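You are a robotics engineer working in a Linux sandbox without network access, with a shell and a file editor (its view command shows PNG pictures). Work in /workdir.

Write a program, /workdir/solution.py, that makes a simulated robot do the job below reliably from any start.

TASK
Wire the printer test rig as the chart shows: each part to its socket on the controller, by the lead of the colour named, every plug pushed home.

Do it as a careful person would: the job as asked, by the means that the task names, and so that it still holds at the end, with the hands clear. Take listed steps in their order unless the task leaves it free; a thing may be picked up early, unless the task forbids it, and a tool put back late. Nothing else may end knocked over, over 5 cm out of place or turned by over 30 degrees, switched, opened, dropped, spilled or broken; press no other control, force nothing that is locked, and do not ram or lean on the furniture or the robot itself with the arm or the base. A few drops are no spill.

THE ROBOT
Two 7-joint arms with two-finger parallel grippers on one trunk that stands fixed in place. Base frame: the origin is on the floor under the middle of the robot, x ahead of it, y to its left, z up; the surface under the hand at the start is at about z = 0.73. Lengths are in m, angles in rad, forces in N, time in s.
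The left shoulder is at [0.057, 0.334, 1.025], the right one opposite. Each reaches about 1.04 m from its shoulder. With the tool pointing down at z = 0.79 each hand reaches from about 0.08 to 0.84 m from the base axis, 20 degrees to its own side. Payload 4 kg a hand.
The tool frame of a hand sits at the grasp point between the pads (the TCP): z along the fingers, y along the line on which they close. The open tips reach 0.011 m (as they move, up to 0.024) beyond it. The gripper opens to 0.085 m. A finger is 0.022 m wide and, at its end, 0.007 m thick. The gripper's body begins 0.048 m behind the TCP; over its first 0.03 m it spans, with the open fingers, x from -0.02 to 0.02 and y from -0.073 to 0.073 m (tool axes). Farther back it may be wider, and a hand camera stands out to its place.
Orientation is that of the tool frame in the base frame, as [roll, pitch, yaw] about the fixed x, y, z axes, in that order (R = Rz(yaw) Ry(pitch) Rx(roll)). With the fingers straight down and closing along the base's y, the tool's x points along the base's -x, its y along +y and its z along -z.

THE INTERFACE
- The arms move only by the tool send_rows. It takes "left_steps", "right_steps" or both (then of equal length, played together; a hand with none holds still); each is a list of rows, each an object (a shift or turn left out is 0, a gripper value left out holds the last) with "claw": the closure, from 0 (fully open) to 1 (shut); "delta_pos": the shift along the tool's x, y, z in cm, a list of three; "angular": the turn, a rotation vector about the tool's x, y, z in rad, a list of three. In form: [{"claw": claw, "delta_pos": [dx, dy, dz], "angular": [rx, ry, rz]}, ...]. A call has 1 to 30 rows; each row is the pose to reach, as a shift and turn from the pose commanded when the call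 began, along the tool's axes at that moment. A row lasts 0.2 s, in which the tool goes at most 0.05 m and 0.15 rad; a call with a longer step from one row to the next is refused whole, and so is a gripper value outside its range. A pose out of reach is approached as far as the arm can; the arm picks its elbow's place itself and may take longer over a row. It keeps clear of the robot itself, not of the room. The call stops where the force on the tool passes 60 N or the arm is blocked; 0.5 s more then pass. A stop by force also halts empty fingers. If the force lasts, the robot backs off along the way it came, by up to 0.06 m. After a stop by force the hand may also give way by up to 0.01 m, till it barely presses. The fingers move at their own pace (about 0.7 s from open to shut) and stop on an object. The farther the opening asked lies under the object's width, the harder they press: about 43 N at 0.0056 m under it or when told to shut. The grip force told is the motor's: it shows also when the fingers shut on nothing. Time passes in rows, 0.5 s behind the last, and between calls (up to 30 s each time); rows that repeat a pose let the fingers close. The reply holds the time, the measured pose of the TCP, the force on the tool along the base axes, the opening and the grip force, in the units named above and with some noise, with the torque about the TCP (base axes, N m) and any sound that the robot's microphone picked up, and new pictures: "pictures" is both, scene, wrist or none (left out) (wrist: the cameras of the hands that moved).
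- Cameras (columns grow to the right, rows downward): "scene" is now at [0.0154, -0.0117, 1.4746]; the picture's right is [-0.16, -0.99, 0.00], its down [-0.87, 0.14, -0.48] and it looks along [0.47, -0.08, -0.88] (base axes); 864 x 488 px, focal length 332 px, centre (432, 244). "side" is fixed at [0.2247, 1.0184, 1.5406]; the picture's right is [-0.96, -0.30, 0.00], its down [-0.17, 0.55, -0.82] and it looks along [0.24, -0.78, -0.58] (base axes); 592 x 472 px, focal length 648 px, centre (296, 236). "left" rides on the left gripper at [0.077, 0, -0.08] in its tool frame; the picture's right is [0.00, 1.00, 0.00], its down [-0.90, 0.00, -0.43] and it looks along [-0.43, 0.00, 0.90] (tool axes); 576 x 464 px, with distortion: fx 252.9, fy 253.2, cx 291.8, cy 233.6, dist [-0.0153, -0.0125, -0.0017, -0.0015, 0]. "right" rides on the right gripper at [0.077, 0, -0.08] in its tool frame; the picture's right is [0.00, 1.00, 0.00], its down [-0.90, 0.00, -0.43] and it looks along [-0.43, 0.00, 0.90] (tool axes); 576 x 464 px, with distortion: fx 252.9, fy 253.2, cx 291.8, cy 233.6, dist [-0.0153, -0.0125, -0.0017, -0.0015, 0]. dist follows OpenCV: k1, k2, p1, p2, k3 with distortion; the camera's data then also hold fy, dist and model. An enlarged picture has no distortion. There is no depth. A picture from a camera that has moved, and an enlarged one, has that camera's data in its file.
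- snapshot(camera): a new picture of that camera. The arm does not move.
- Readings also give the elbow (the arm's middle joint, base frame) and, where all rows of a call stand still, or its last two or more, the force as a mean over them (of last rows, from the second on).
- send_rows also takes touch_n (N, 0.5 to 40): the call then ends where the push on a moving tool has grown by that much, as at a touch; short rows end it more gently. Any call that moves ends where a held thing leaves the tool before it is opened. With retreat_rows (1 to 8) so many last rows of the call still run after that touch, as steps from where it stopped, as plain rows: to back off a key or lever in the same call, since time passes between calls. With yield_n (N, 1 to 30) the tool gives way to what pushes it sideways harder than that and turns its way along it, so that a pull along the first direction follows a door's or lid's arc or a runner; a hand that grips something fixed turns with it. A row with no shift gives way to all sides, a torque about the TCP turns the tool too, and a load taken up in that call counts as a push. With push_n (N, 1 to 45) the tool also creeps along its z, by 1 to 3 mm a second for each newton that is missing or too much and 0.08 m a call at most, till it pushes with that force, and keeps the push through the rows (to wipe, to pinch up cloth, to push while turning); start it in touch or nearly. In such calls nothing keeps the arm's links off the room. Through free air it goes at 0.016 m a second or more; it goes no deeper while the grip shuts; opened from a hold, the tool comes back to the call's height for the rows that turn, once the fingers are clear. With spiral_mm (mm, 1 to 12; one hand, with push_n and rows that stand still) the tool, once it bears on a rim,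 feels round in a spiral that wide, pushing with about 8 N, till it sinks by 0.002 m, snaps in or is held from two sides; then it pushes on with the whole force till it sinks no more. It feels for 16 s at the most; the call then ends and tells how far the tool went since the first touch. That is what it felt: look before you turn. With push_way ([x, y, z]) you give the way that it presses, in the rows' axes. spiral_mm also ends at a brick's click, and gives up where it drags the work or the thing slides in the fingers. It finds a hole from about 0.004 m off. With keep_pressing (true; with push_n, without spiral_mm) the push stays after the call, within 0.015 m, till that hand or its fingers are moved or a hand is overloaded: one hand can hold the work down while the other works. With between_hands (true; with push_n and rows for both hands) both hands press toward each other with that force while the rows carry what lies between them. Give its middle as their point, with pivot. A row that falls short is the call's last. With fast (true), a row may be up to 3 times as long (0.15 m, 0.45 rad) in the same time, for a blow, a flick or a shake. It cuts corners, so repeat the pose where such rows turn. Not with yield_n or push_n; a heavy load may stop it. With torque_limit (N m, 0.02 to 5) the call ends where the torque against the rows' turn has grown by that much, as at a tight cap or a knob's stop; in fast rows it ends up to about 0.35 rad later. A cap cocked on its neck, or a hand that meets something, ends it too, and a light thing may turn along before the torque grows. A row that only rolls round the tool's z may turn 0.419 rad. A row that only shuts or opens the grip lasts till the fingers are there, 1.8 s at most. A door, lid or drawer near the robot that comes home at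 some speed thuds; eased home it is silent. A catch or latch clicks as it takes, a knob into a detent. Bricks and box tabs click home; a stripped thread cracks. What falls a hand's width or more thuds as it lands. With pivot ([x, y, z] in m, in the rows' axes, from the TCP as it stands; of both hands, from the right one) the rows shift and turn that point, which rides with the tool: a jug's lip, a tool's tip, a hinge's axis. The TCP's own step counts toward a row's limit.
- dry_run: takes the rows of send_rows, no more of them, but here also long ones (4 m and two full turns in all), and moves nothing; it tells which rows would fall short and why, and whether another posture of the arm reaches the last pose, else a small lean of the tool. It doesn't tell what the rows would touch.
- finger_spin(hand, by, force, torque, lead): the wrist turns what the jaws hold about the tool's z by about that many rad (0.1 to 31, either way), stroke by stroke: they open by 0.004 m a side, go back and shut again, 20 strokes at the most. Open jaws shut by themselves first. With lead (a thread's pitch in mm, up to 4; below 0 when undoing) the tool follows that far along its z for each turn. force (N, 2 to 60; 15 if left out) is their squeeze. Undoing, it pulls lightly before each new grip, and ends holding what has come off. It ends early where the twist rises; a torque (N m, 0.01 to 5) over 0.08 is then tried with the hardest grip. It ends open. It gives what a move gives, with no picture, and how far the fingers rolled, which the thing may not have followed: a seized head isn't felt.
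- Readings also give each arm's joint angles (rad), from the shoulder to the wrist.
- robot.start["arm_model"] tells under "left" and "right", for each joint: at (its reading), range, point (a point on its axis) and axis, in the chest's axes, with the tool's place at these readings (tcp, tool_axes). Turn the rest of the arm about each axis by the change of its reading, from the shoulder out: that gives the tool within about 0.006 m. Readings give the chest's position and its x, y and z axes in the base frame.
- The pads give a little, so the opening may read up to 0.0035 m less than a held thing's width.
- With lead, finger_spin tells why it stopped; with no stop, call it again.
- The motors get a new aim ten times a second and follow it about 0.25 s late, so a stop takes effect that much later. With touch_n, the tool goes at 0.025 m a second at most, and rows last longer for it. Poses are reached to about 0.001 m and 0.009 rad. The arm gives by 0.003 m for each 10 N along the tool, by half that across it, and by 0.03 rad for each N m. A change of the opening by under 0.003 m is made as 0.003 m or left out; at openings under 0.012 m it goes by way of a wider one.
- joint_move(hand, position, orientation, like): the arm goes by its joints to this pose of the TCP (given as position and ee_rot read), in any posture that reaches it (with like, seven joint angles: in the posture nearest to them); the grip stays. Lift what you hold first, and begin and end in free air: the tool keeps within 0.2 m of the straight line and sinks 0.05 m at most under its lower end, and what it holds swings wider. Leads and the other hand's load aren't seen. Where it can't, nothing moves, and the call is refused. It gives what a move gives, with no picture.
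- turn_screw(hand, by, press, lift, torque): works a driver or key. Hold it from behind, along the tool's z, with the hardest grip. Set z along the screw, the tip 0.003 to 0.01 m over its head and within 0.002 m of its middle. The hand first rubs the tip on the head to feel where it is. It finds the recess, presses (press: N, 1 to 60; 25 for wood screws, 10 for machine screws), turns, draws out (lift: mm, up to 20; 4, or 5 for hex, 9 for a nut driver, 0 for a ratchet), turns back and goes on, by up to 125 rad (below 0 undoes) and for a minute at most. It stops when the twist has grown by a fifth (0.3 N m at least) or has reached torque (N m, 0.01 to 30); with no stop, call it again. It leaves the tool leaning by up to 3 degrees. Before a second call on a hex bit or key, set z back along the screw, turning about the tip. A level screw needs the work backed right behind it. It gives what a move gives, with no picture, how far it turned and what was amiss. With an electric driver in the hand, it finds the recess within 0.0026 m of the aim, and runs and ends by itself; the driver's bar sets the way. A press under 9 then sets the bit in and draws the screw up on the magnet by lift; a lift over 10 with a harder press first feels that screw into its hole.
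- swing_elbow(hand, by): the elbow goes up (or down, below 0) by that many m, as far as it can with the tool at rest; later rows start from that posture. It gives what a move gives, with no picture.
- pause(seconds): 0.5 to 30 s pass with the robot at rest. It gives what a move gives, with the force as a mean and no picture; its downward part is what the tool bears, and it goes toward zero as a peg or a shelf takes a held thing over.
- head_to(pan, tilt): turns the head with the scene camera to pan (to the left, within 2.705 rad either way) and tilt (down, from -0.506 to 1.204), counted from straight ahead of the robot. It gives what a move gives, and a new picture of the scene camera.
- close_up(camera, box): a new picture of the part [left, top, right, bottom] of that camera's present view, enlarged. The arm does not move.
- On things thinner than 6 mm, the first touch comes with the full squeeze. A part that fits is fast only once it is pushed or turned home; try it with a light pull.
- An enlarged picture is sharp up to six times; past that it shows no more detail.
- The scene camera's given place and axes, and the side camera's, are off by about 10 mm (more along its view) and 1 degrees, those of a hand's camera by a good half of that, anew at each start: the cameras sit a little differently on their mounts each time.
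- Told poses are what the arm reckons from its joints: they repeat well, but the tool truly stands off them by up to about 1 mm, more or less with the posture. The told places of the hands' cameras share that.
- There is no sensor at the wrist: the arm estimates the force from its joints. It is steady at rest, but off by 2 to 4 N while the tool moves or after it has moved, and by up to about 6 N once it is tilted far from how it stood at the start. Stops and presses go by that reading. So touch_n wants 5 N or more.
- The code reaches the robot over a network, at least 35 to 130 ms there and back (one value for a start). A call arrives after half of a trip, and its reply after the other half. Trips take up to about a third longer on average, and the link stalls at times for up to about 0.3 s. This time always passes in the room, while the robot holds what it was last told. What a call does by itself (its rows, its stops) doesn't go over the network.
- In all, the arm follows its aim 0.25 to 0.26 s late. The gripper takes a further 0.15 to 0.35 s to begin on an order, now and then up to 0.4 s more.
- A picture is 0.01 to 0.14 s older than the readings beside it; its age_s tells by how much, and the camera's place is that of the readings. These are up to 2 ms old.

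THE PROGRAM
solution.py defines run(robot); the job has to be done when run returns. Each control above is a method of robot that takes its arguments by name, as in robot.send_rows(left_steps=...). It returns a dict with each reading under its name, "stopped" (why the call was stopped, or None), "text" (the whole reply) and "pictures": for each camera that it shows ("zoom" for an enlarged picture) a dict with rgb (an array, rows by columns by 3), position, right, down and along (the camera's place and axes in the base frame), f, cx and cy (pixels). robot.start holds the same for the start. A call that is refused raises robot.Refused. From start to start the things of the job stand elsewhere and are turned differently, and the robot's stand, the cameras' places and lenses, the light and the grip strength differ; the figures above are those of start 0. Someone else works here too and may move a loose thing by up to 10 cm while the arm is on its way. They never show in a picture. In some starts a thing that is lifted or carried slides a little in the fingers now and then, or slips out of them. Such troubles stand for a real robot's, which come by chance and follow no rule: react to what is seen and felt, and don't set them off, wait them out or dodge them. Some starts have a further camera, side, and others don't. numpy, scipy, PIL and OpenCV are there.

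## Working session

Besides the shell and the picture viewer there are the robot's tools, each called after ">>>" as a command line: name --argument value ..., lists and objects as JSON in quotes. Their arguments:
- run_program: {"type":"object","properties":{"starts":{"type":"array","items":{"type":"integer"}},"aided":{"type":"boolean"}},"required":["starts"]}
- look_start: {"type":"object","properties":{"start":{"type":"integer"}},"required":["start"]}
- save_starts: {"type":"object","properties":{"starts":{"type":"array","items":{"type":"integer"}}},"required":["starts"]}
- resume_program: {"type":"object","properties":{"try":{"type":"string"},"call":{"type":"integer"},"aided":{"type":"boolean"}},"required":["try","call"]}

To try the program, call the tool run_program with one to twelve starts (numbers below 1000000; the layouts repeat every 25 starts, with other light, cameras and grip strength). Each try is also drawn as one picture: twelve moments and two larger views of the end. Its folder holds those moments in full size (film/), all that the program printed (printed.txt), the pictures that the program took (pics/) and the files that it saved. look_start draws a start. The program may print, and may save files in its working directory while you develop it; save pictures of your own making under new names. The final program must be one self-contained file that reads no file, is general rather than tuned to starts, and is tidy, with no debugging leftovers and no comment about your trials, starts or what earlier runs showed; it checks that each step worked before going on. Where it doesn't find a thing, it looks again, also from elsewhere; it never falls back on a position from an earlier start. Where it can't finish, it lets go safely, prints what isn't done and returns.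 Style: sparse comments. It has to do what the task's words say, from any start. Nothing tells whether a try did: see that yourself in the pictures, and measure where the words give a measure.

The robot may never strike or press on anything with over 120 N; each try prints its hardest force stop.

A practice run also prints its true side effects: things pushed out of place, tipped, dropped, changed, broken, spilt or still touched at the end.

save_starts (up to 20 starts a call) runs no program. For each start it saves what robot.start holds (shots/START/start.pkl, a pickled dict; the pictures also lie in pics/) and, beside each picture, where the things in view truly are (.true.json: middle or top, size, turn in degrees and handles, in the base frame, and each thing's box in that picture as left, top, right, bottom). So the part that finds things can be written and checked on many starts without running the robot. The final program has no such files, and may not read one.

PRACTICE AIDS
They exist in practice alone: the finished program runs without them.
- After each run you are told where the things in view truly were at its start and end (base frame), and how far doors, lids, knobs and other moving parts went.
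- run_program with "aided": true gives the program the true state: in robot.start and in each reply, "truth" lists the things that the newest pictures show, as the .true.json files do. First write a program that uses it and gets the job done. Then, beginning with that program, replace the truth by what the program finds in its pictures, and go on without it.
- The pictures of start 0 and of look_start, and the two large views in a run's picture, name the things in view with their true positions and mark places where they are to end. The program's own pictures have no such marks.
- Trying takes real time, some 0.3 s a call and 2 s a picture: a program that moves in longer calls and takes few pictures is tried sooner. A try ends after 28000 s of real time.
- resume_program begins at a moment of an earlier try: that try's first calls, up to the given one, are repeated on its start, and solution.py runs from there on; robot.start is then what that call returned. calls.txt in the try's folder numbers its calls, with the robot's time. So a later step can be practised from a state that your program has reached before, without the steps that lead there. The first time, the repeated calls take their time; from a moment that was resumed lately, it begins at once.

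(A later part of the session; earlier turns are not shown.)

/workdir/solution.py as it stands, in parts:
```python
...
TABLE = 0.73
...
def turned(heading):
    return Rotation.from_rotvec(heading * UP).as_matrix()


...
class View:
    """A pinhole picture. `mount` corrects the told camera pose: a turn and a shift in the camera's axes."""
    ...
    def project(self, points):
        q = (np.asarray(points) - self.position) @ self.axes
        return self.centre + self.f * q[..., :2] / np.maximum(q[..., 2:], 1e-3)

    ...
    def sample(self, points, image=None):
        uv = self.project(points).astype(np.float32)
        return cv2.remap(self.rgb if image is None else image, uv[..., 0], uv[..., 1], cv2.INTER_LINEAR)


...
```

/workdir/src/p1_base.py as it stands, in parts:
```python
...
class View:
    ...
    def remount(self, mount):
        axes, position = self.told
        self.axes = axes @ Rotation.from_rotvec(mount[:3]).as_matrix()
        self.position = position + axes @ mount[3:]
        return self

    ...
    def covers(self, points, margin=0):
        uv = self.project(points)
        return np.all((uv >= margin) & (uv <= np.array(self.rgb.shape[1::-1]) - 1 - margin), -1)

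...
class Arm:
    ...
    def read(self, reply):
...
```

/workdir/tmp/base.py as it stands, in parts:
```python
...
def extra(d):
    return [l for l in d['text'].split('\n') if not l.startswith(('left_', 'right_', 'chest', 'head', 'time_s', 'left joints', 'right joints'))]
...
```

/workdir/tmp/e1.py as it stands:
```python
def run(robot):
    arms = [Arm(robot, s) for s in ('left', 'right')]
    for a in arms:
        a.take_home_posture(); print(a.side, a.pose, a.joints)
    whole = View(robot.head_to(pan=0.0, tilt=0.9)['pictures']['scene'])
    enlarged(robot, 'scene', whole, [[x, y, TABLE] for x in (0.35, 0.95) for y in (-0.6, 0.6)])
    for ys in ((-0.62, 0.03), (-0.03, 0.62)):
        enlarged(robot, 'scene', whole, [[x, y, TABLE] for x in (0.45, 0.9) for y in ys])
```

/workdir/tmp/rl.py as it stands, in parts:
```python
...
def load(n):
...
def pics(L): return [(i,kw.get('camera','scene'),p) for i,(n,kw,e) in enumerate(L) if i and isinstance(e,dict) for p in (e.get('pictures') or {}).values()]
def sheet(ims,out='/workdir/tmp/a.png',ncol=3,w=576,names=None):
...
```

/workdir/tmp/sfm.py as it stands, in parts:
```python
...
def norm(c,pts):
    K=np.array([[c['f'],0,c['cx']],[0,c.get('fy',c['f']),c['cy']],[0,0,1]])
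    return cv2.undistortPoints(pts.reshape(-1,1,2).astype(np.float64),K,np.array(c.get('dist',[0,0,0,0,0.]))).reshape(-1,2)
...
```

View /workdir/tmp/a.png

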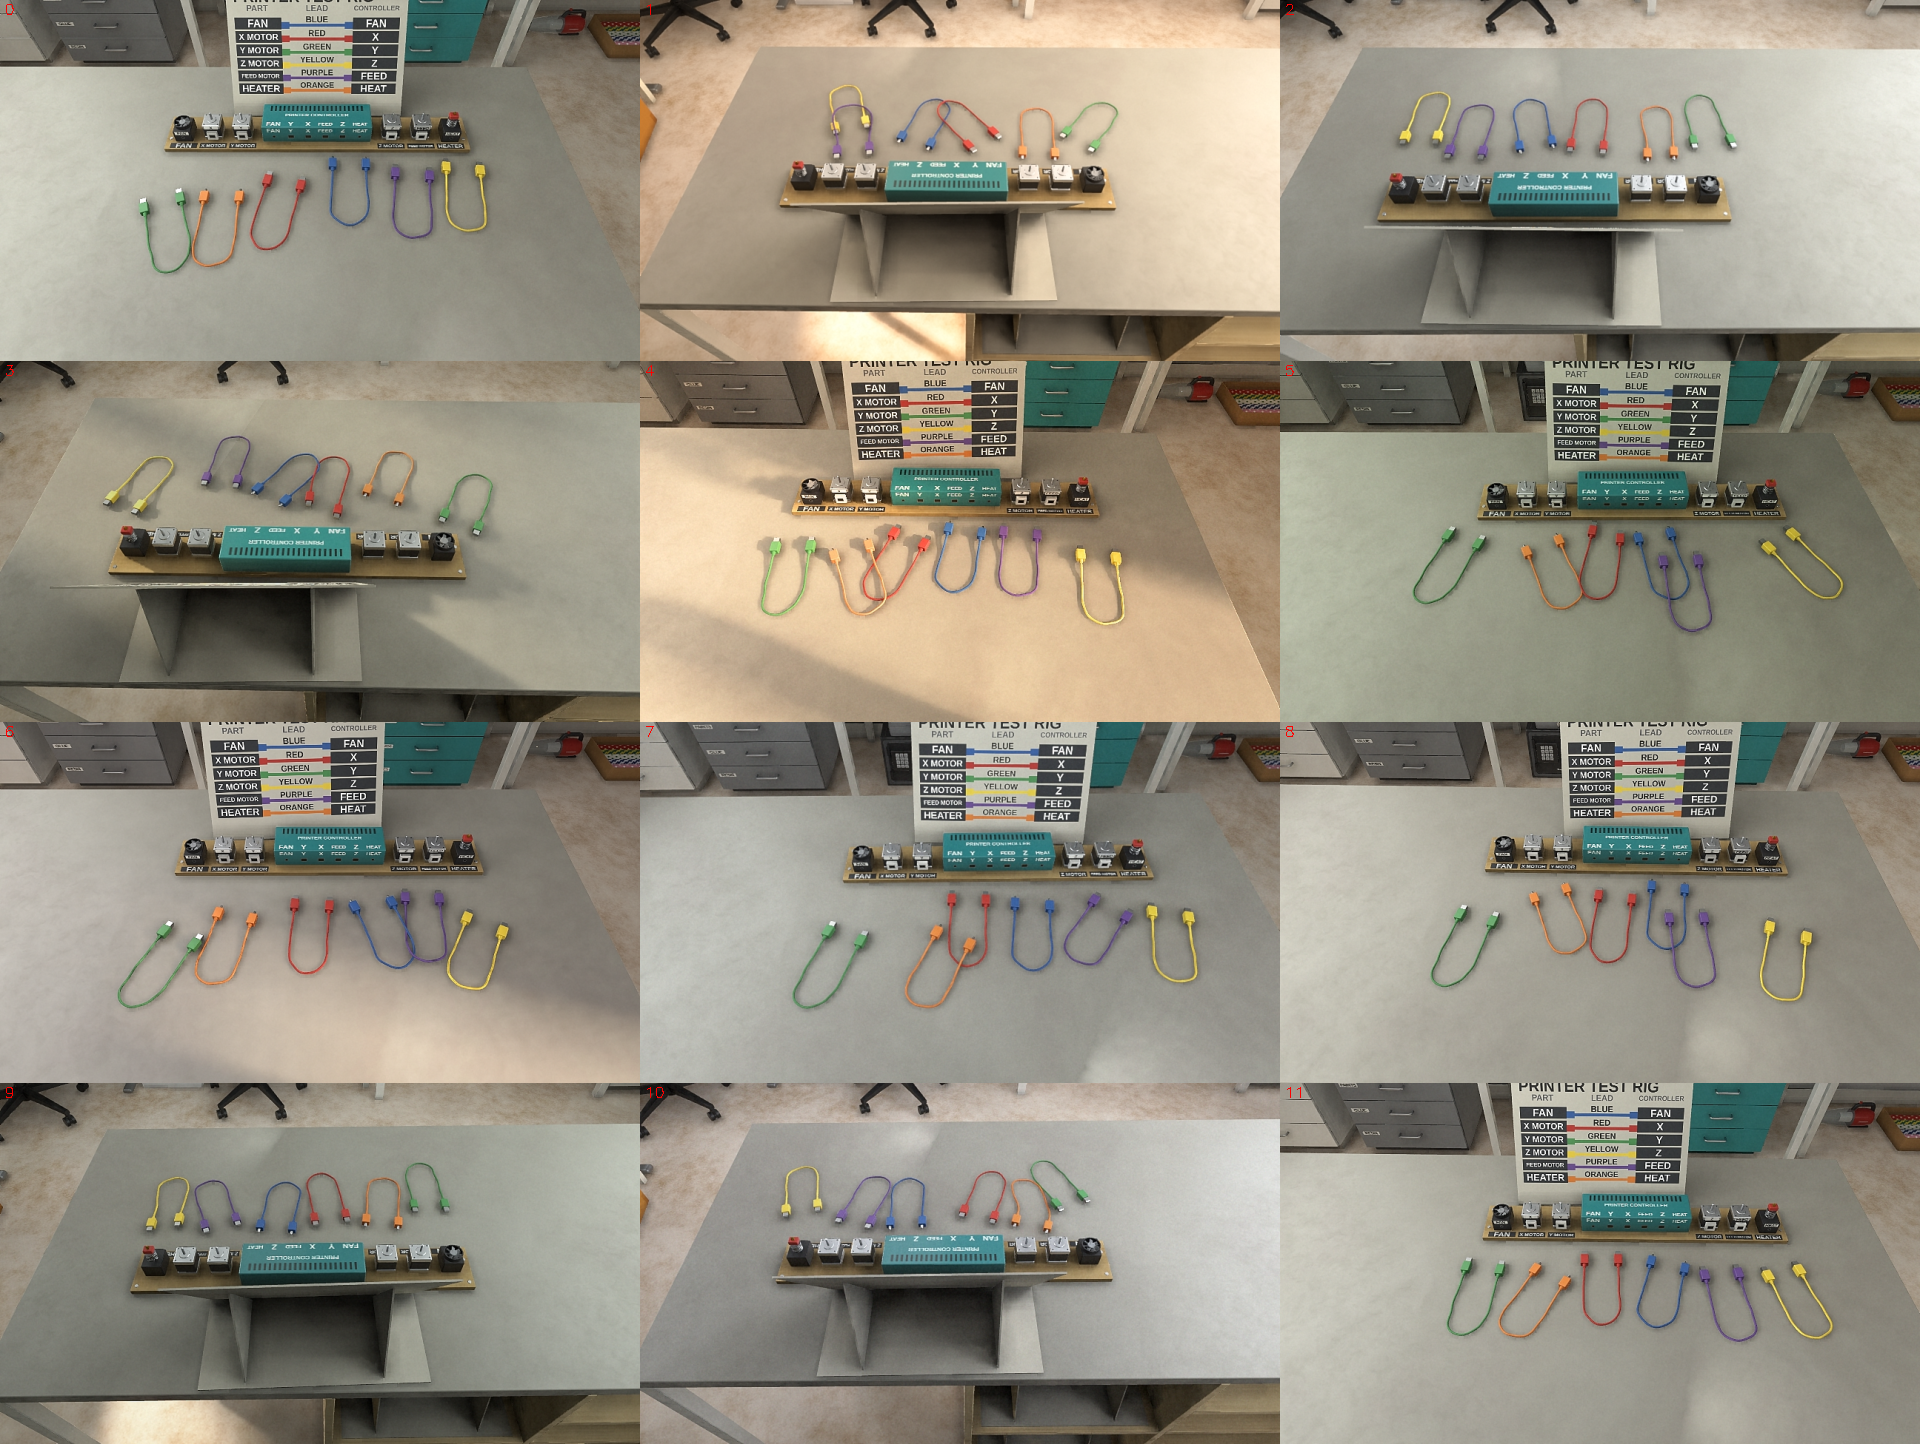

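```bash
cd /workdir; cat > src/p2_fit.py <<'E'

# ---------------------------------------------------------------- outlines

def box_corners(xs, ys, zs):
    return np.array(list(itertools.product(xs, ys, zs)), float)


def outline(view, parts, count=90):
    """Samples along the silhouette of convex parts: point indices, blend between them, and outward normals."""
    flat = [view.project(p) for p in parts]
    hulls = [cv2.convexHull(f.astype(np.float32), returnPoints=False)[:, 0] for f in flat]
    total = sum(cv2.arcLength(f[h].astype(np.float32), True) for f, h in zip(flat, hulls))
    out, offset = [], 0
    for n, (f, hull) in enumerate(zip(flat, hulls)):
        edges = np.roll(f[hull], -1, 0) - f[hull]
        lengths = np.linalg.norm(edges, axis=1)
        ends = np.cumsum(lengths)
        at = np.arange(0, ends[-1], total / count)
        k = np.searchsorted(ends, at, side='right')
        blend = 1 - (ends[k] - at) / lengths[k]
        points = f[hull][k] + blend[:, None] * edges[k]
        normals = edges[k][:, ::-1] * [1, -1] / lengths[k, None]
        normals *= np.sign(np.sum(normals * (points - f.mean(0)), 1))[:, None]
        free = np.ones(len(at), bool)
        for m, (g, other) in enumerate(zip(flat, hulls)):
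            if m != n:
                shape = g[other].astype(np.float32)
                free &= [cv2.pointPolygonTest(shape, tuple(p), True) < -total / count / 2 for p in points.tolist()]
        out.append((offset + hull[k][free], offset + np.roll(hull, -1)[k][free], blend[free, None], normals[free]))
        offset += len(f)
    return [np.concatenate(column) for column in zip(*out)]


def fit_outline(sights, place, start, spread, searches):
    """Fits place(x), a list of convex point clouds, to the edges of soft masks in (view, mask) pairs.

    Returns x and the share of the outline that lies on an edge.
    """
    start, spread = np.asarray(start, float), np.asarray(spread, float)
    x, share = start.copy(), 0.0
    for search in searches:
        parts = place(x)
        clouds = [np.vstack(parts)] + [np.vstack(place(x + d)) for d in np.diag(spread * 1e-3)]
        rows, gaps, weights = [], [], []
        for view, mask in sights:
            a, b, blend, normals = outline(view, parts)
            uv = [view.project(c[a] * (1 - blend) + c[b] * blend) for c in clouds]
            scale = view.f / ((clouds[0].mean(0) - view.position) @ view.axes[:, 2])
            offsets = np.linspace(-1, 1, 41) * max(search * scale, 4)
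            line = (uv[0][:, None] + offsets[:, None] * normals[:, None]).astype(np.float32)
            profile = cv2.remap(mask, line[..., 0], line[..., 1], cv2.INTER_LINEAR, borderMode=cv2.BORDER_REPLICATE) - 0.5
            falls = (profile[:, :-1] > 0) & (profile[:, 1:] <= 0)
            cross = offsets[:-1] + (offsets[1] - offsets[0]) * profile[:, :-1] / np.maximum(profile[:, :-1] - profile[:, 1:], 1e-6)
            nearest = np.argmin(np.where(falls, np.abs(cross), np.inf), 1)
            gap = cross[np.arange(len(a)), nearest] / scale
            found = falls.any(1)
            rows.append(np.column_stack([np.sum((w - uv[0]) * normals, 1) for w in uv[1:]]) * 1e3 / scale)
            gaps.append(np.where(found, gap, 0))
            weights.append(found / (1 + (gap / (0.4 * search)) ** 2))
        rows, gaps, weights = np.vstack(rows), np.concatenate(gaps), np.concatenate(weights)
        share = float(np.mean(weights))
        scaled = rows.T * weights / search ** 2
        x += spread * np.linalg.solve(scaled @ rows + np.eye(len(x)), scaled @ gaps - (x - start) / spread)
    return x, share

E
cat > src/p3_rig.py <<'E'

# ---------------------------------------------------------------- the rig
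# Rig frame: x into the sockets from the plane of their faces, y to the left of that, z up from the table.

Socket = namedtuple('Socket', 'name y z round')

WIRING = {
    'blue': (Socket('fan', 0.315, 0.028, True), Socket('controller FAN', 0.1, 0.032, True)),
    'red': (Socket('X motor', 0.245, 0.032, False), Socket('controller X', 0.02, 0.032, False)),
    'green': (Socket('Y motor', 0.175, 0.032, False), Socket('controller Y', 0.06, 0.032, False)),
    'yellow': (Socket('controller Z', -0.06, 0.032, False), Socket('Z motor', -0.175, 0.032, False)),
    'purple': (Socket('controller FEED', -0.02, 0.032, False), Socket('feed motor', -0.245, 0.032, False)),
    'orange': (Socket('controller HEAT', -0.1, 0.032, True), Socket('heater', -0.315, 0.028, True)),
}
SOCKETS = [s for pair in WIRING.values() for s in pair]
CONTROLLER = box_corners((0, 0.077), (-0.126, 0.126), (0.012, 0.062))
HEATER_SOCK = np.array([0.02, -0.315, 0.093])


class Rig:
    def __init__(self, x, y, heading, z=TABLE):
        self.origin, self.heading, self.axes = np.array([x, y, z]), heading, turned(heading)

    def world(self, points):
        return np.asarray(points) @ self.axes.T + self.origin

    def local(self, points):
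        return (np.asarray(points) - self.origin) @ self.axes


def grid(xs, ys, zs):
    return np.stack(np.meshgrid(xs, ys, zs, indexing='ij'), -1).squeeze()


def teal_mask(view):
    r, g, b = cv2.GaussianBlur(view.rgb.astype(np.float32), (0, 0), 1.0).transpose(2, 0, 1)
    return np.clip((np.minimum(g, 1.25 * b) - r - 1.5 * np.maximum(b - 1.2 * g, 0)) / (g + 25) / 0.36, 0, 1)


def fit_controller(view, rig, searches):
    place = lambda x: [Rig(*x).world(CONTROLLER)]
    x, share = fit_outline([(view, teal_mask(view))], place, [*rig.origin[:2], rig.heading], [0.05, 0.05, 0.2], searches)
    return Rig(*x), share


def spot_rig(view):
    """The rig as the scene camera shows it: the teal controller, with the heater's red sock at its right."""
    cell = 0.002
    plane = grid(np.arange(0.2, 1.05, cell), np.arange(-0.7, 0.7, cell), [TABLE + 0.062])
    teal = (view.sample(plane, teal_mask(view)) > 0.5).astype(np.uint8)
    teal = cv2.morphologyEx(teal, cv2.MORPH_CLOSE, np.ones((5, 5)))
    teal = cv2.morphologyEx(teal, cv2.MORPH_OPEN, np.ones((15, 15)))
    r, g, b = view.rgb.astype(np.float32).transpose(2, 0, 1)
    red = (r > 1.6 * np.maximum(g, b) + 10).astype(np.float32)
    best, best_score = None, 0.6
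    for contour in cv2.findContours(teal, cv2.RETR_EXTERNAL, cv2.CHAIN_APPROX_SIMPLE)[0]:
        corners = cv2.boxPoints(cv2.minAreaRect(contour))[:, ::-1] * cell + plane[0, 0, :2]
        short, long = sorted((corners[1] - corners[0], corners[2] - corners[1]), key=np.linalg.norm)
        if not 0.21 < np.linalg.norm(long) < 0.32:
            continue
        away = short / np.linalg.norm(short) * np.sign(short @ (corners.mean(0) - view.position[:2]))
        top = corners.mean(0) + away * (np.linalg.norm(short) - 0.077) / 2
        for inward in (away, -away):
            rig = Rig(*(top - inward * 0.0385), np.arctan2(inward[1], inward[0]))
            rig, share = fit_controller(view, rig, [0.015, 0.01, 0.006, 0.006])
            around = np.arange(-0.02, 0.02, cell)
            sock = view.sample(rig.world(HEATER_SOCK + grid(around, around, [0])), red).mean()
            if share + min(3 * sock, 0.6) > best_score:
                best, best_score = rig, share + min(3 * sock, 0.6)
    return best

E
cat > tmp/build.sh <<'E'
#!/bin/bash
# build.sh extra... : library parts + extra + harness -> solution.py ; library alone -> tmp/lib.py
cd /workdir; cat src/p[0-9]*.py > tmp/lib.py; cat tmp/lib.py "$@" src/dev.py > solution.py
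E
chmod +x tmp/build.sh; tmp/build.sh tmp/e1.py; cat > tmp/t1.py <<'E'
import sys; sys.path.insert(0,'/workdir/tmp')
from rl import *; from lib import *
ims=[]
for s in range(12):
    P=pics(load(f'7_{s}')); v=View(P[1][2]); rig=spot_rig(v)
    r2,share=fit_controller(v,rig,[0.006])
    print(s,rig.origin.round(3),round(rig.heading,3),round(share,2))
    im=v.rgb.copy()
    for p in v.project(rig.world(np.vstack([CONTROLLER,[HEATER_SOCK],[[0,k.y,k.z] for k in SOCKETS]]))): cv2.circle(im,tuple(np.round(p).astype(int)),2,(255,0,255),-1)
    c=v.project(rig.world([0.04,0,0.04])).astype(int); im=np.pad(im,((100,100),(300,300),(0,0)))[c[1]+30:c[1]+170,c[0]:c[0]+600]
    ims.append(im)
sheet(ims,ncol=3,w=600,names=list(range(12)))
E
python3 tmp/t1.py
```

```text
0 [0.702 0.01  0.73 ] -0.0 0.84
1 [0.599 0.028 0.73 ] -3.151 0.28
2 [0.572 0.093 0.73 ] 3.142 0.8
3 [0.585 0.074 0.73 ] -3.154 0.78
4 [0.691 0.034 0.73 ] -0.011 0.62
5 [ 0.68  -0.074  0.73 ] 0.004 0.9
6 [ 0.699 -0.022  0.73 ] 0.002 0.86
7 [ 0.679 -0.088  0.73 ] 0.013 0.87
8 [ 0.699 -0.084  0.73 ] -0.014 0.73Traceback (most recent call last):
  File "/workdir/tmp/t1.py", line 6, in <module>
    r2,share=fit_controller(v,rig,[0.006])
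             ~~~~~~~~~~~~~~^^^^^^^^^^^^^^^
  File "/workdir/tmp/lib.py", line 304, in fit_controller
    x, share = fit_outline([(view, teal_mask(view))], place, [*rig.origin[:2], rig.heading], [0.05, 0.05, 0.2], searches)
                                                               ^^^^^^^^^^
AttributeError: 'NoneType' object has no attribute 'origin'
```

View /workdir/tmp/a.png

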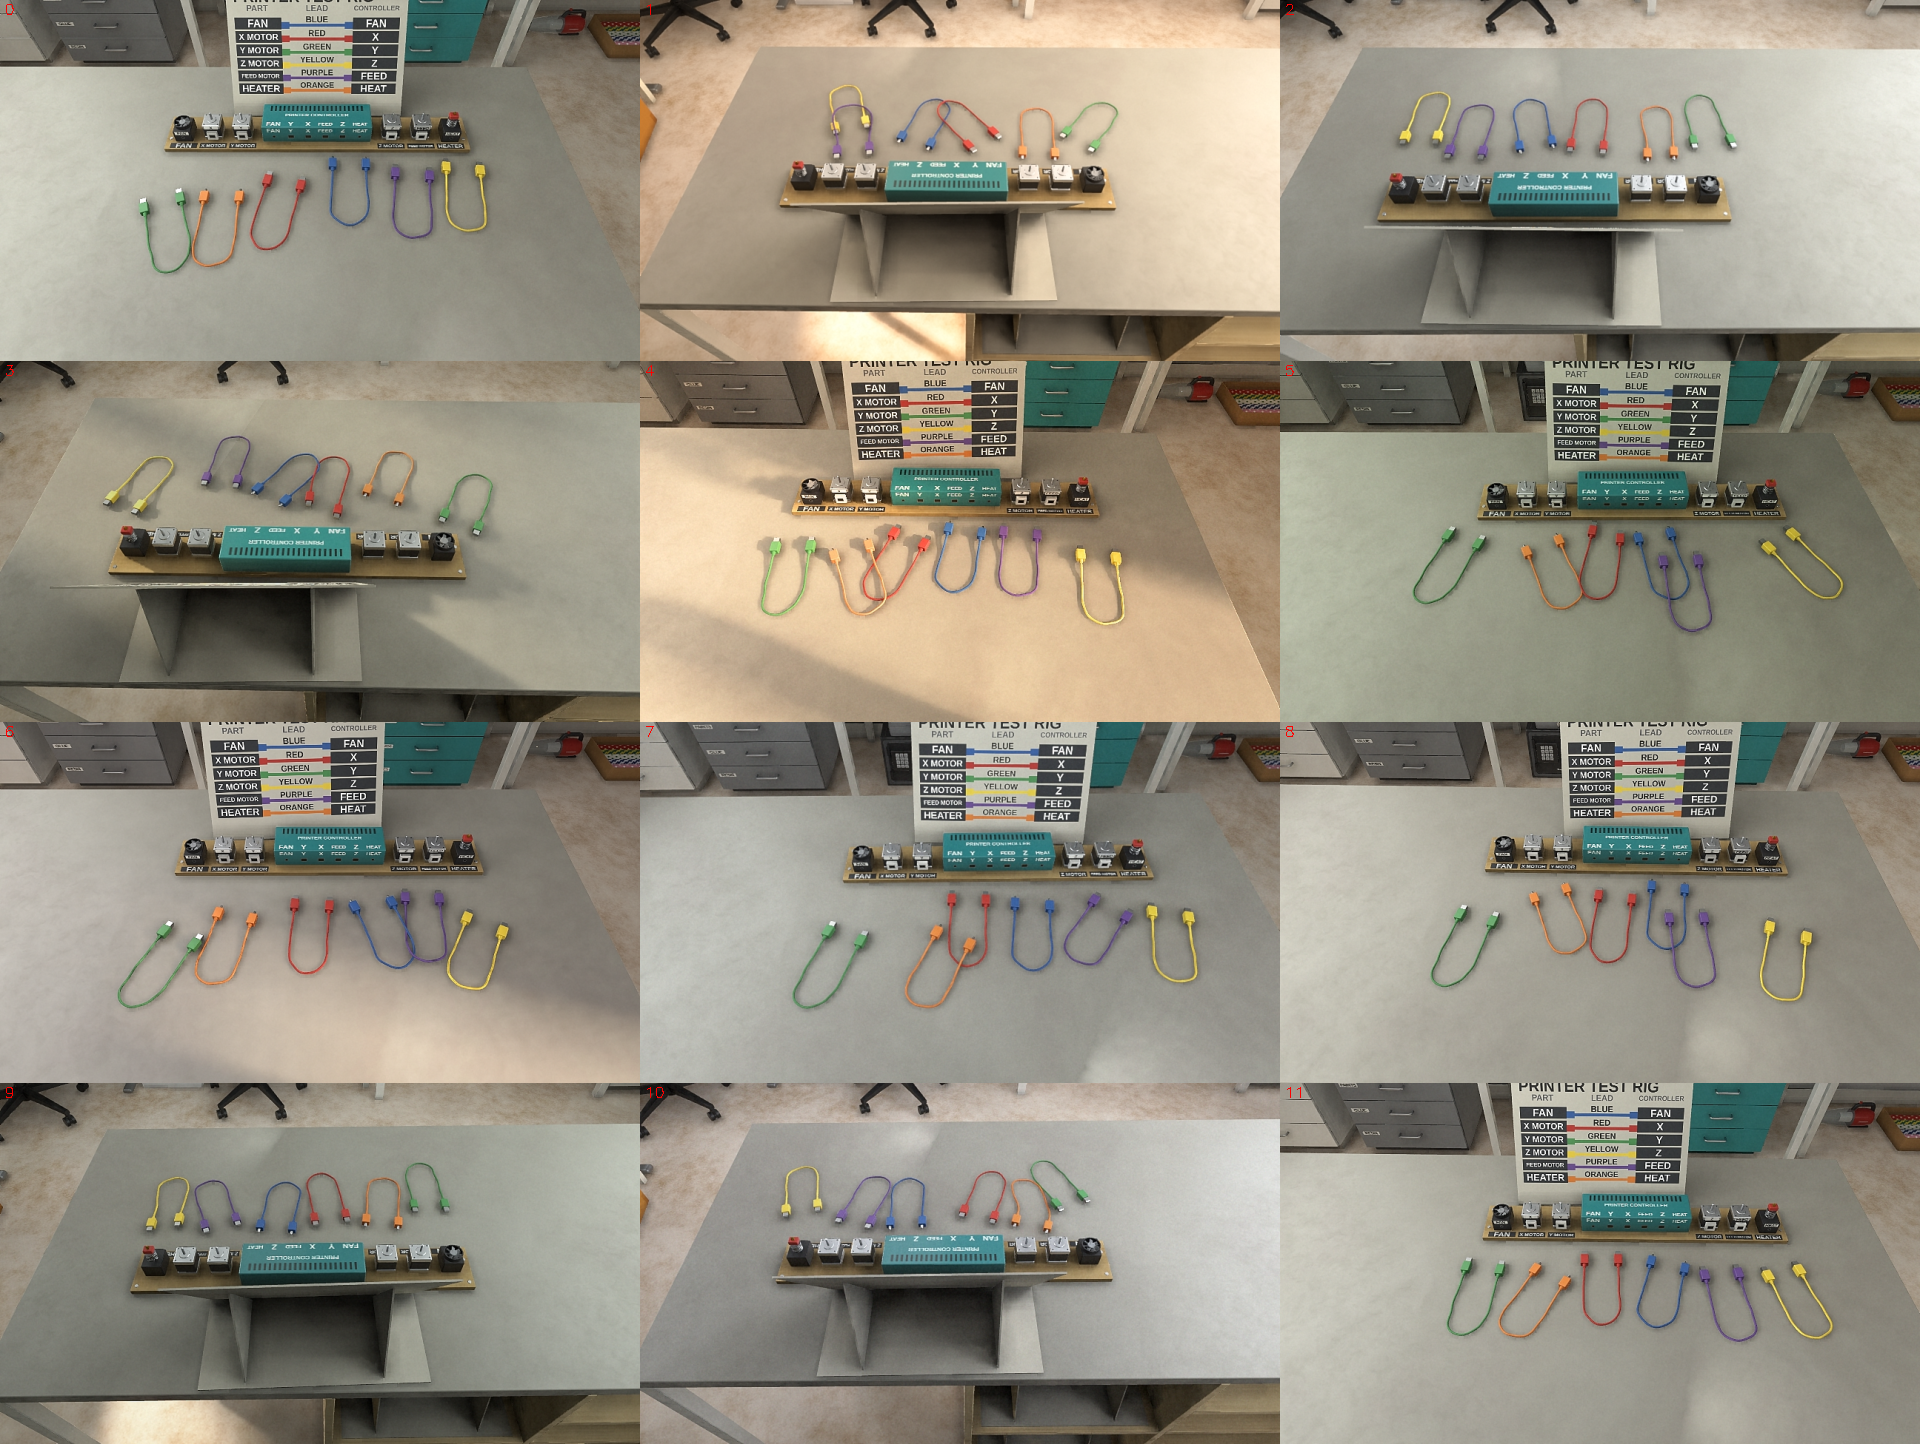

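```bash
cd /workdir; cat > tmp/t2.py <<'E'
import sys; sys.path.insert(0,'/workdir/tmp')
from rl import *; from lib import *
R={0:(.702,.01,0),1:(.599,.028,np.pi),2:(.572,.093,np.pi),3:(.585,.074,np.pi),4:(.691,.034,0),8:(.699,-.084,0),9:(.61,.03,np.pi),10:(.61,.05,np.pi)}
ims=[]
for s,r in R.items():
    P=pics(load(f'7_{s}')); v=View(P[1][2]); rig=Rig(*r)
    t=v.sample(rig.world(grid(np.arange(.02,.05,.001),np.arange(-.1,.1,.002),[.062]))).reshape(-1,3)
    g=v.sample(rig.world(grid(np.arange(-.3,-.05,.002),np.arange(-.4,.4,.002),[0]))).reshape(-1,3)
    print(s,np.median(t,0),np.median(g,0),np.median(v.rgb.reshape(-1,3),0))
E
python3 tmp/t2.py
```

```text
0 [ 52. 126. 126.] [147. 145. 132.] [146. 144. 131.]
1 [ 94. 157. 146.] [189. 171. 147.] [194. 170. 144.]
2 [ 70. 143. 144.] [165. 161. 150.] [170. 164. 150.]
3 [ 63. 143. 135.] [153. 147. 129.] [148. 141. 124.]
4 [ 58. 122. 109.] [219. 186. 148.] [194. 170. 139.]
8 [ 53. 126. 126.] [147. 143. 130.] [155. 151. 139.]
9 [ 70. 124. 125.] [135. 135. 124.] [135. 133. 122.]
10 [ 92. 145. 151.] [157. 154. 149.] [158. 152. 145.]
```

```bash
cd /workdir; python3 - <<'E'
s=open('src/p3_rig.py').read()
a=s.index('def teal_mask'); b=s.index('def spot_rig')
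s=s[:a]+'''def balanced(view):
    """The picture with the colour cast of its commonest near-grey, the table, taken out."""
    image = cv2.GaussianBlur(view.rgb.astype(np.float32), (0, 0), 0.8)
    pixels = image[::6, ::6].reshape(-1, 3) + 1
    pixels = pixels[pixels[:, 1] > 0.4 * np.percentile(pixels[:, 1], 90)]
    tints, cast = np.log(pixels / pixels[:, 1:2]), np.zeros(3)
    for width in (0.25, 0.15, 0.1, 0.07):
        cast = np.average(tints, 0, np.exp(-np.sum((tints - cast) ** 2, 1) / (2 * width ** 2)) + 1e-12)
    return image / np.exp(cast).astype(np.float32)


def teal_mask(view):
    r, g, b = balanced(view).transpose(2, 0, 1)
    return np.clip((np.minimum(g, b) - r - 1.5 * np.maximum(b - 1.25 * g, 0)) / (g + 25) / 0.34, 0, 1)


def fit_controller(view, rig, height_spread):
    place = lambda x: [Rig(*x).world(CONTROLLER)]
    x, share = fit_outline([(view, teal_mask(view))], place, [*rig.origin[:2], rig.heading, TABLE],
                           [0.05, 0.05, 0.2, height_spread], [0.015, 0.01, 0.006, 0.006, 0.004])
    return Rig(*x), share


'''+s[b:]
s=s.replace("fit_controller(view, rig, [0.015, 0.01, 0.006, 0.006])","fit_controller(view, rig, 0.001)")
s=s.replace("r, g, b = view.rgb.astype(np.float32).transpose(2, 0, 1)\n    red = (r > 1.6 * np.maximum(g, b) + 10)","r, g, b = balanced(view).transpose(2, 0, 1)\n    red = (r > 1.4 * np.maximum(g, b) + 10)")
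s+='''
def socket_scores(view, rig, socket, reach, cell=0.00025):
    """How much the face looks like this socket, at offsets (y, z) up to `reach` from where it should be."""
    y, z = np.meshgrid(*(np.arange(-round(h / cell), round(h / cell) + 1) * cell for h in (0.0095, 0.0075)), indexing='ij')
    if socket.round:
        from_hole = np.hypot(y, z) - 0.003
    else:
        from_hole = np.maximum(np.abs(y) - 0.00625, np.abs(z) - 0.0045)
    around = 0.45 if abs(socket.y) < 0.126 else 0.1 if socket.round else 1.1
    template = np.interp(from_hole, np.array([-0.3, 0.3, 0.6, 1.2]) * 1e-3, [0, 1, 1, around]).astype(np.float32)
    extra = round(reach / cell)
    ys, zs = (np.arange(-(n // 2) - extra, n // 2 + extra + 1) * cell for n in template.shape)
    points = rig.world(grid([0], socket.y + ys, socket.z + zs))
    patch = view.sample(points)[..., 1].astype(np.float32)
    scores = cv2.matchTemplate(patch, template, cv2.TM_CCOEFF_NORMED)
    outside = cv2.matchTemplate((~view.covers(points)).astype(np.float32), np.ones_like(template), cv2.TM_CCORR)
    return np.where(outside < 0.5, np.nan_to_num(scores), 0).astype(np.float32)


def find_socket(view, rig, socket, reach):
    """The point of the face plane, in the rig frame, at which the socket is seen; None if it is not."""
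    scores = socket_scores(view, rig, socket, reach)
    peak = np.array(np.unravel_index(scores.argmax(), scores.shape))
    if scores.max() < 0.6 or peak.min() == 0 or peak.max() == len(scores) - 1:
        return None
    top = np.maximum(scores - scores.max() + 0.05, 0)
    offset = (np.array(ndimage.center_of_mass(top)) / (len(scores) - 1) * 2 - 1) * reach
    return np.array([0, socket.y + offset[0], socket.z + offset[1]])


def snap_to_sockets(view, rig):
    """The rig shifted so that its row of sockets best matches the picture."""
    reach, cell = 0.06, 0.0005
    steps = np.arange(-0.036, 0.0361, 0.001)
    shifts, eye, total = grid(steps, steps, [0]), rig.local(view.position), 0
    for socket in SOCKETS:
        scores = cv2.dilate(np.maximum(socket_scores(view, rig, socket, reach, cell), 0) ** 2, np.ones((11, 11)))
        rays = shifts + [0, socket.y, socket.z] - eye
        at = ((eye - rays * eye[0] / rays[..., :1])[..., 1:] - [socket.y, socket.z] + reach) / cell
        total = total + ndimage.map_coordinates(cv2.GaussianBlur(scores, (0, 0), 3), np.moveaxis(at, -1, 0), order=1)
    return Rig(*rig.world(shifts.reshape(-1, 3)[total.argmax()])[:2], rig.heading)


def adjust(rig, arms, views):
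    """Fits the rig's place and the mounts of the hand cameras to the sockets seen in (arm, view) pairs."""
    seen = []
    for arm, view in views:
        found = [(s, find_socket(view, rig, s, 0.008)) for s in SOCKETS]
        seen.append([([0, s.y, s.z], view.project(rig.world(p))) for s, p in found if p is not None])

    def misfit(x):
        mounts = dict(zip(arms, x[3:].reshape(-1, 6)))
        out = [x[3:] / np.tile([0.01] * 3 + [0.005] * 3, len(arms)) * 0.5, (x[:3] - start[:3]) / [0.05, 0.05, 0.1]]
        for (arm, view), pairs in zip(views, seen):
            view.remount(mounts[arm])
            for point, pixel in pairs:
                point = Rig(*x[:3]).world(point)
                out.append((view.project(point) - pixel) / view.f * np.linalg.norm(point - view.position) / 0.0005)
        return np.concatenate(out)

    start = np.concatenate([rig.origin[:2], [rig.heading], *(arm.mount for arm in arms)])
    x = least_squares(misfit, start, loss='soft_l1', x_scale=0.01).x
    gaps = np.linalg.norm(misfit(x)[len(x):].reshape(-1, 2), axis=1) * 0.0005
    for arm, mount in zip(arms, x[3:].reshape(-1, 6)):
        arm.mount = mount
    return Rig(*x[:3]), gaps

'''
open('src/p3_rig.py','w').write(s)
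E
tmp/build.sh tmp/e1.py; sed -i 's/r2,share=fit_controller(v,rig,\[0.006\])/r2,share=fit_controller(v,rig,0.02)/; s/print(s,rig.origin.round(3),round(rig.heading,3),round(share,2))/print(s,rig.origin.round(3),round(rig.heading,3),round(share,2),r2.origin.round(3))/' tmp/t1.py; python3 tmp/t1.py
```

```text
0 [0.703 0.01  0.73 ] -0.0 0.72 [0.705 0.01  0.727]
1 [0.6   0.028 0.73 ] -3.156 0.41 [0.612 0.028 0.717]
2 [0.572 0.093 0.73 ] -3.142 0.72 [0.569 0.092 0.735]
3 [0.586 0.075 0.73 ] 3.128 0.76 [0.572 0.068 0.75 ]
4 [0.692 0.034 0.73 ] -0.012 0.7 [0.695 0.034 0.726]
5 [ 0.68  -0.074  0.73 ] 0.005 0.81 [ 0.683 -0.074  0.727]
6 [ 0.699 -0.022  0.73 ] 0.001 0.79 [ 0.696 -0.021  0.733]
7 [ 0.68  -0.088  0.73 ] 0.013 0.75 [ 0.681 -0.088  0.729]
8 [ 0.7   -0.084  0.73 ] -0.015 0.79 [ 0.71  -0.086  0.719]Traceback (most recent call last):
  File "/workdir/tmp/t1.py", line 6, in <module>
    r2,share=fit_controller(v,rig,0.02)
             ~~~~~~~~~~~~~~^^^^^^^^^^^^
  File "/workdir/tmp/lib.py", line 315, in fit_controller
    x, share = fit_outline([(view, teal_mask(view))], place, [*rig.origin[:2], rig.heading, TABLE],
                                                               ^^^^^^^^^^
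AttributeError: 'NoneType' object has no attribute 'origin'
```

```bash
cd /workdir; cat > tmp/t2.py <<'E'
import sys; sys.path.insert(0,'/workdir/tmp')
from rl import *; from lib import *
ims=[]
for s in (1,9,10):
    P=pics(load(f'7_{s}')); v=View(P[1][2]); 
    pl=grid(np.arange(.45,.7,.001)[::-1],np.arange(-.4,.4,.001)[::-1],[.792])
    ims+= [v.sample(pl), v.sample(pl,teal_mask(v))]
sheet(ims,ncol=2,w=700)
E
python3 tmp/t2.py
```

```text
(no output)
```

View /workdir/tmp/a.png

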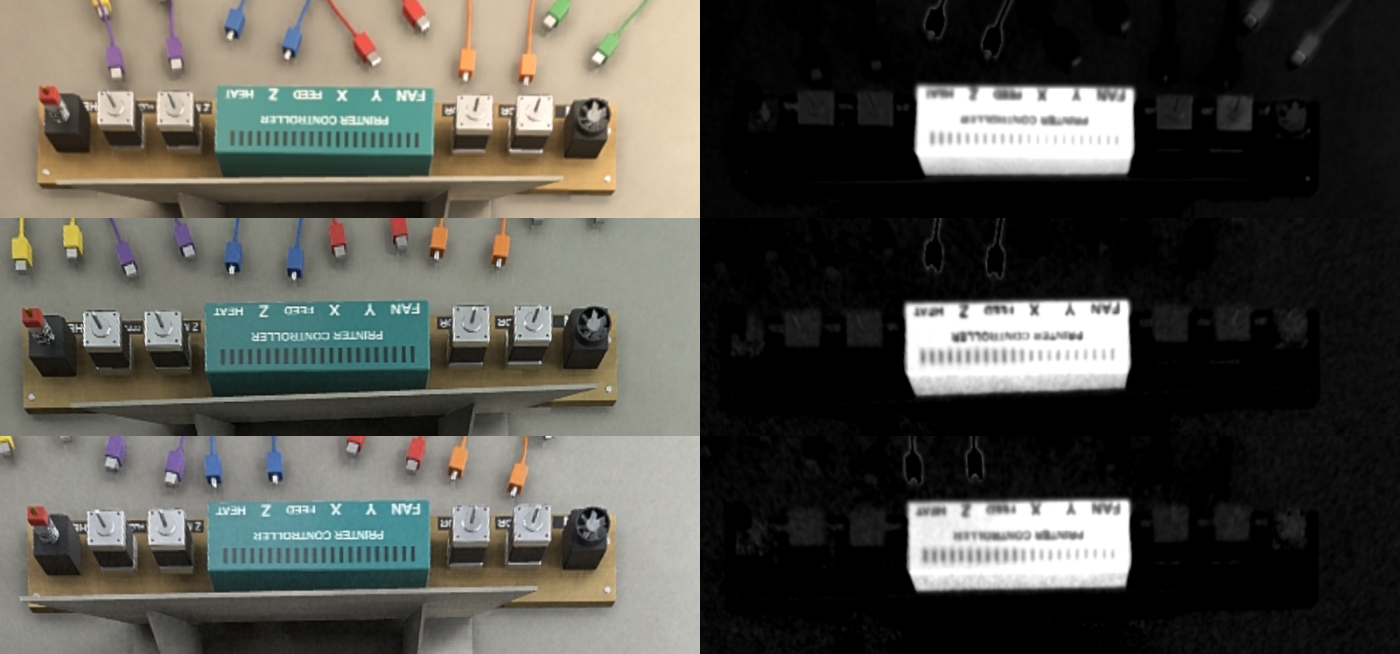

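```bash
cd /workdir; python3 - <<'E'
s=open('src/p2_fit.py').read()
s=s.replace("def fit_outline(sights, place, start, spread, searches):","def fit_outline(sights, place, start, spread, searches, skip=None):")
s=s.replace("    Returns x and the share of the outline that lies on an edge.\n","    Edges that face the picture direction `skip` are left out. Returns x and the share of the outline found.\n")
s=s.replace("            a, b, blend, normals = outline(view, parts)\n","""            samples = outline(view, parts)
            a, b, blend, normals = samples if skip is None else [c[samples[3] @ skip < 0.7] for c in samples]
""")
open('src/p2_fit.py','w').write(s)
s=open('src/p3_rig.py').read()
s=s.replace("[0.015, 0.01, 0.006, 0.006, 0.004])","[0.02, 0.015, 0.01, 0.006, 0.004], skip=(0, 1))")
open('src/p3_rig.py','w').write(s)
E
tmp/build.sh tmp/e1.py; python3 tmp/t1.py
```

```text
0 [0.701 0.01  0.73 ] 0.0 0.94 [0.699 0.01  0.732]
1 [0.6   0.028 0.73 ] -3.152 0.83 [0.608 0.028 0.72 ]
2 [0.571 0.093 0.73 ] -3.142 0.86 [0.563 0.091 0.741]
3 [0.587 0.072 0.73 ] 3.127 0.82 [0.566 0.067 0.755]
4 [0.69  0.034 0.73 ] -0.014 0.93 [0.688 0.034 0.731]
5 [ 0.679 -0.074  0.73 ] 0.004 0.94 [ 0.678 -0.074  0.731]
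6 [ 0.698 -0.022  0.73 ] -0.001 0.93 [ 0.691 -0.021  0.737]
7 [ 0.678 -0.088  0.73 ] 0.013 0.94 [ 0.675 -0.087  0.734]
8 [ 0.697 -0.084  0.73 ] -0.018 0.92 [ 0.704 -0.085  0.723]
9 [0.603 0.037 0.73 ] -3.125 0.87 [0.597 0.037 0.738]
10 [0.625 0.035 0.73 ] -3.128 0.87 [0.623 0.035 0.732]
11 [ 0.675 -0.079  0.73 ] -0.012 0.92 [ 0.686 -0.08   0.72 ]
```

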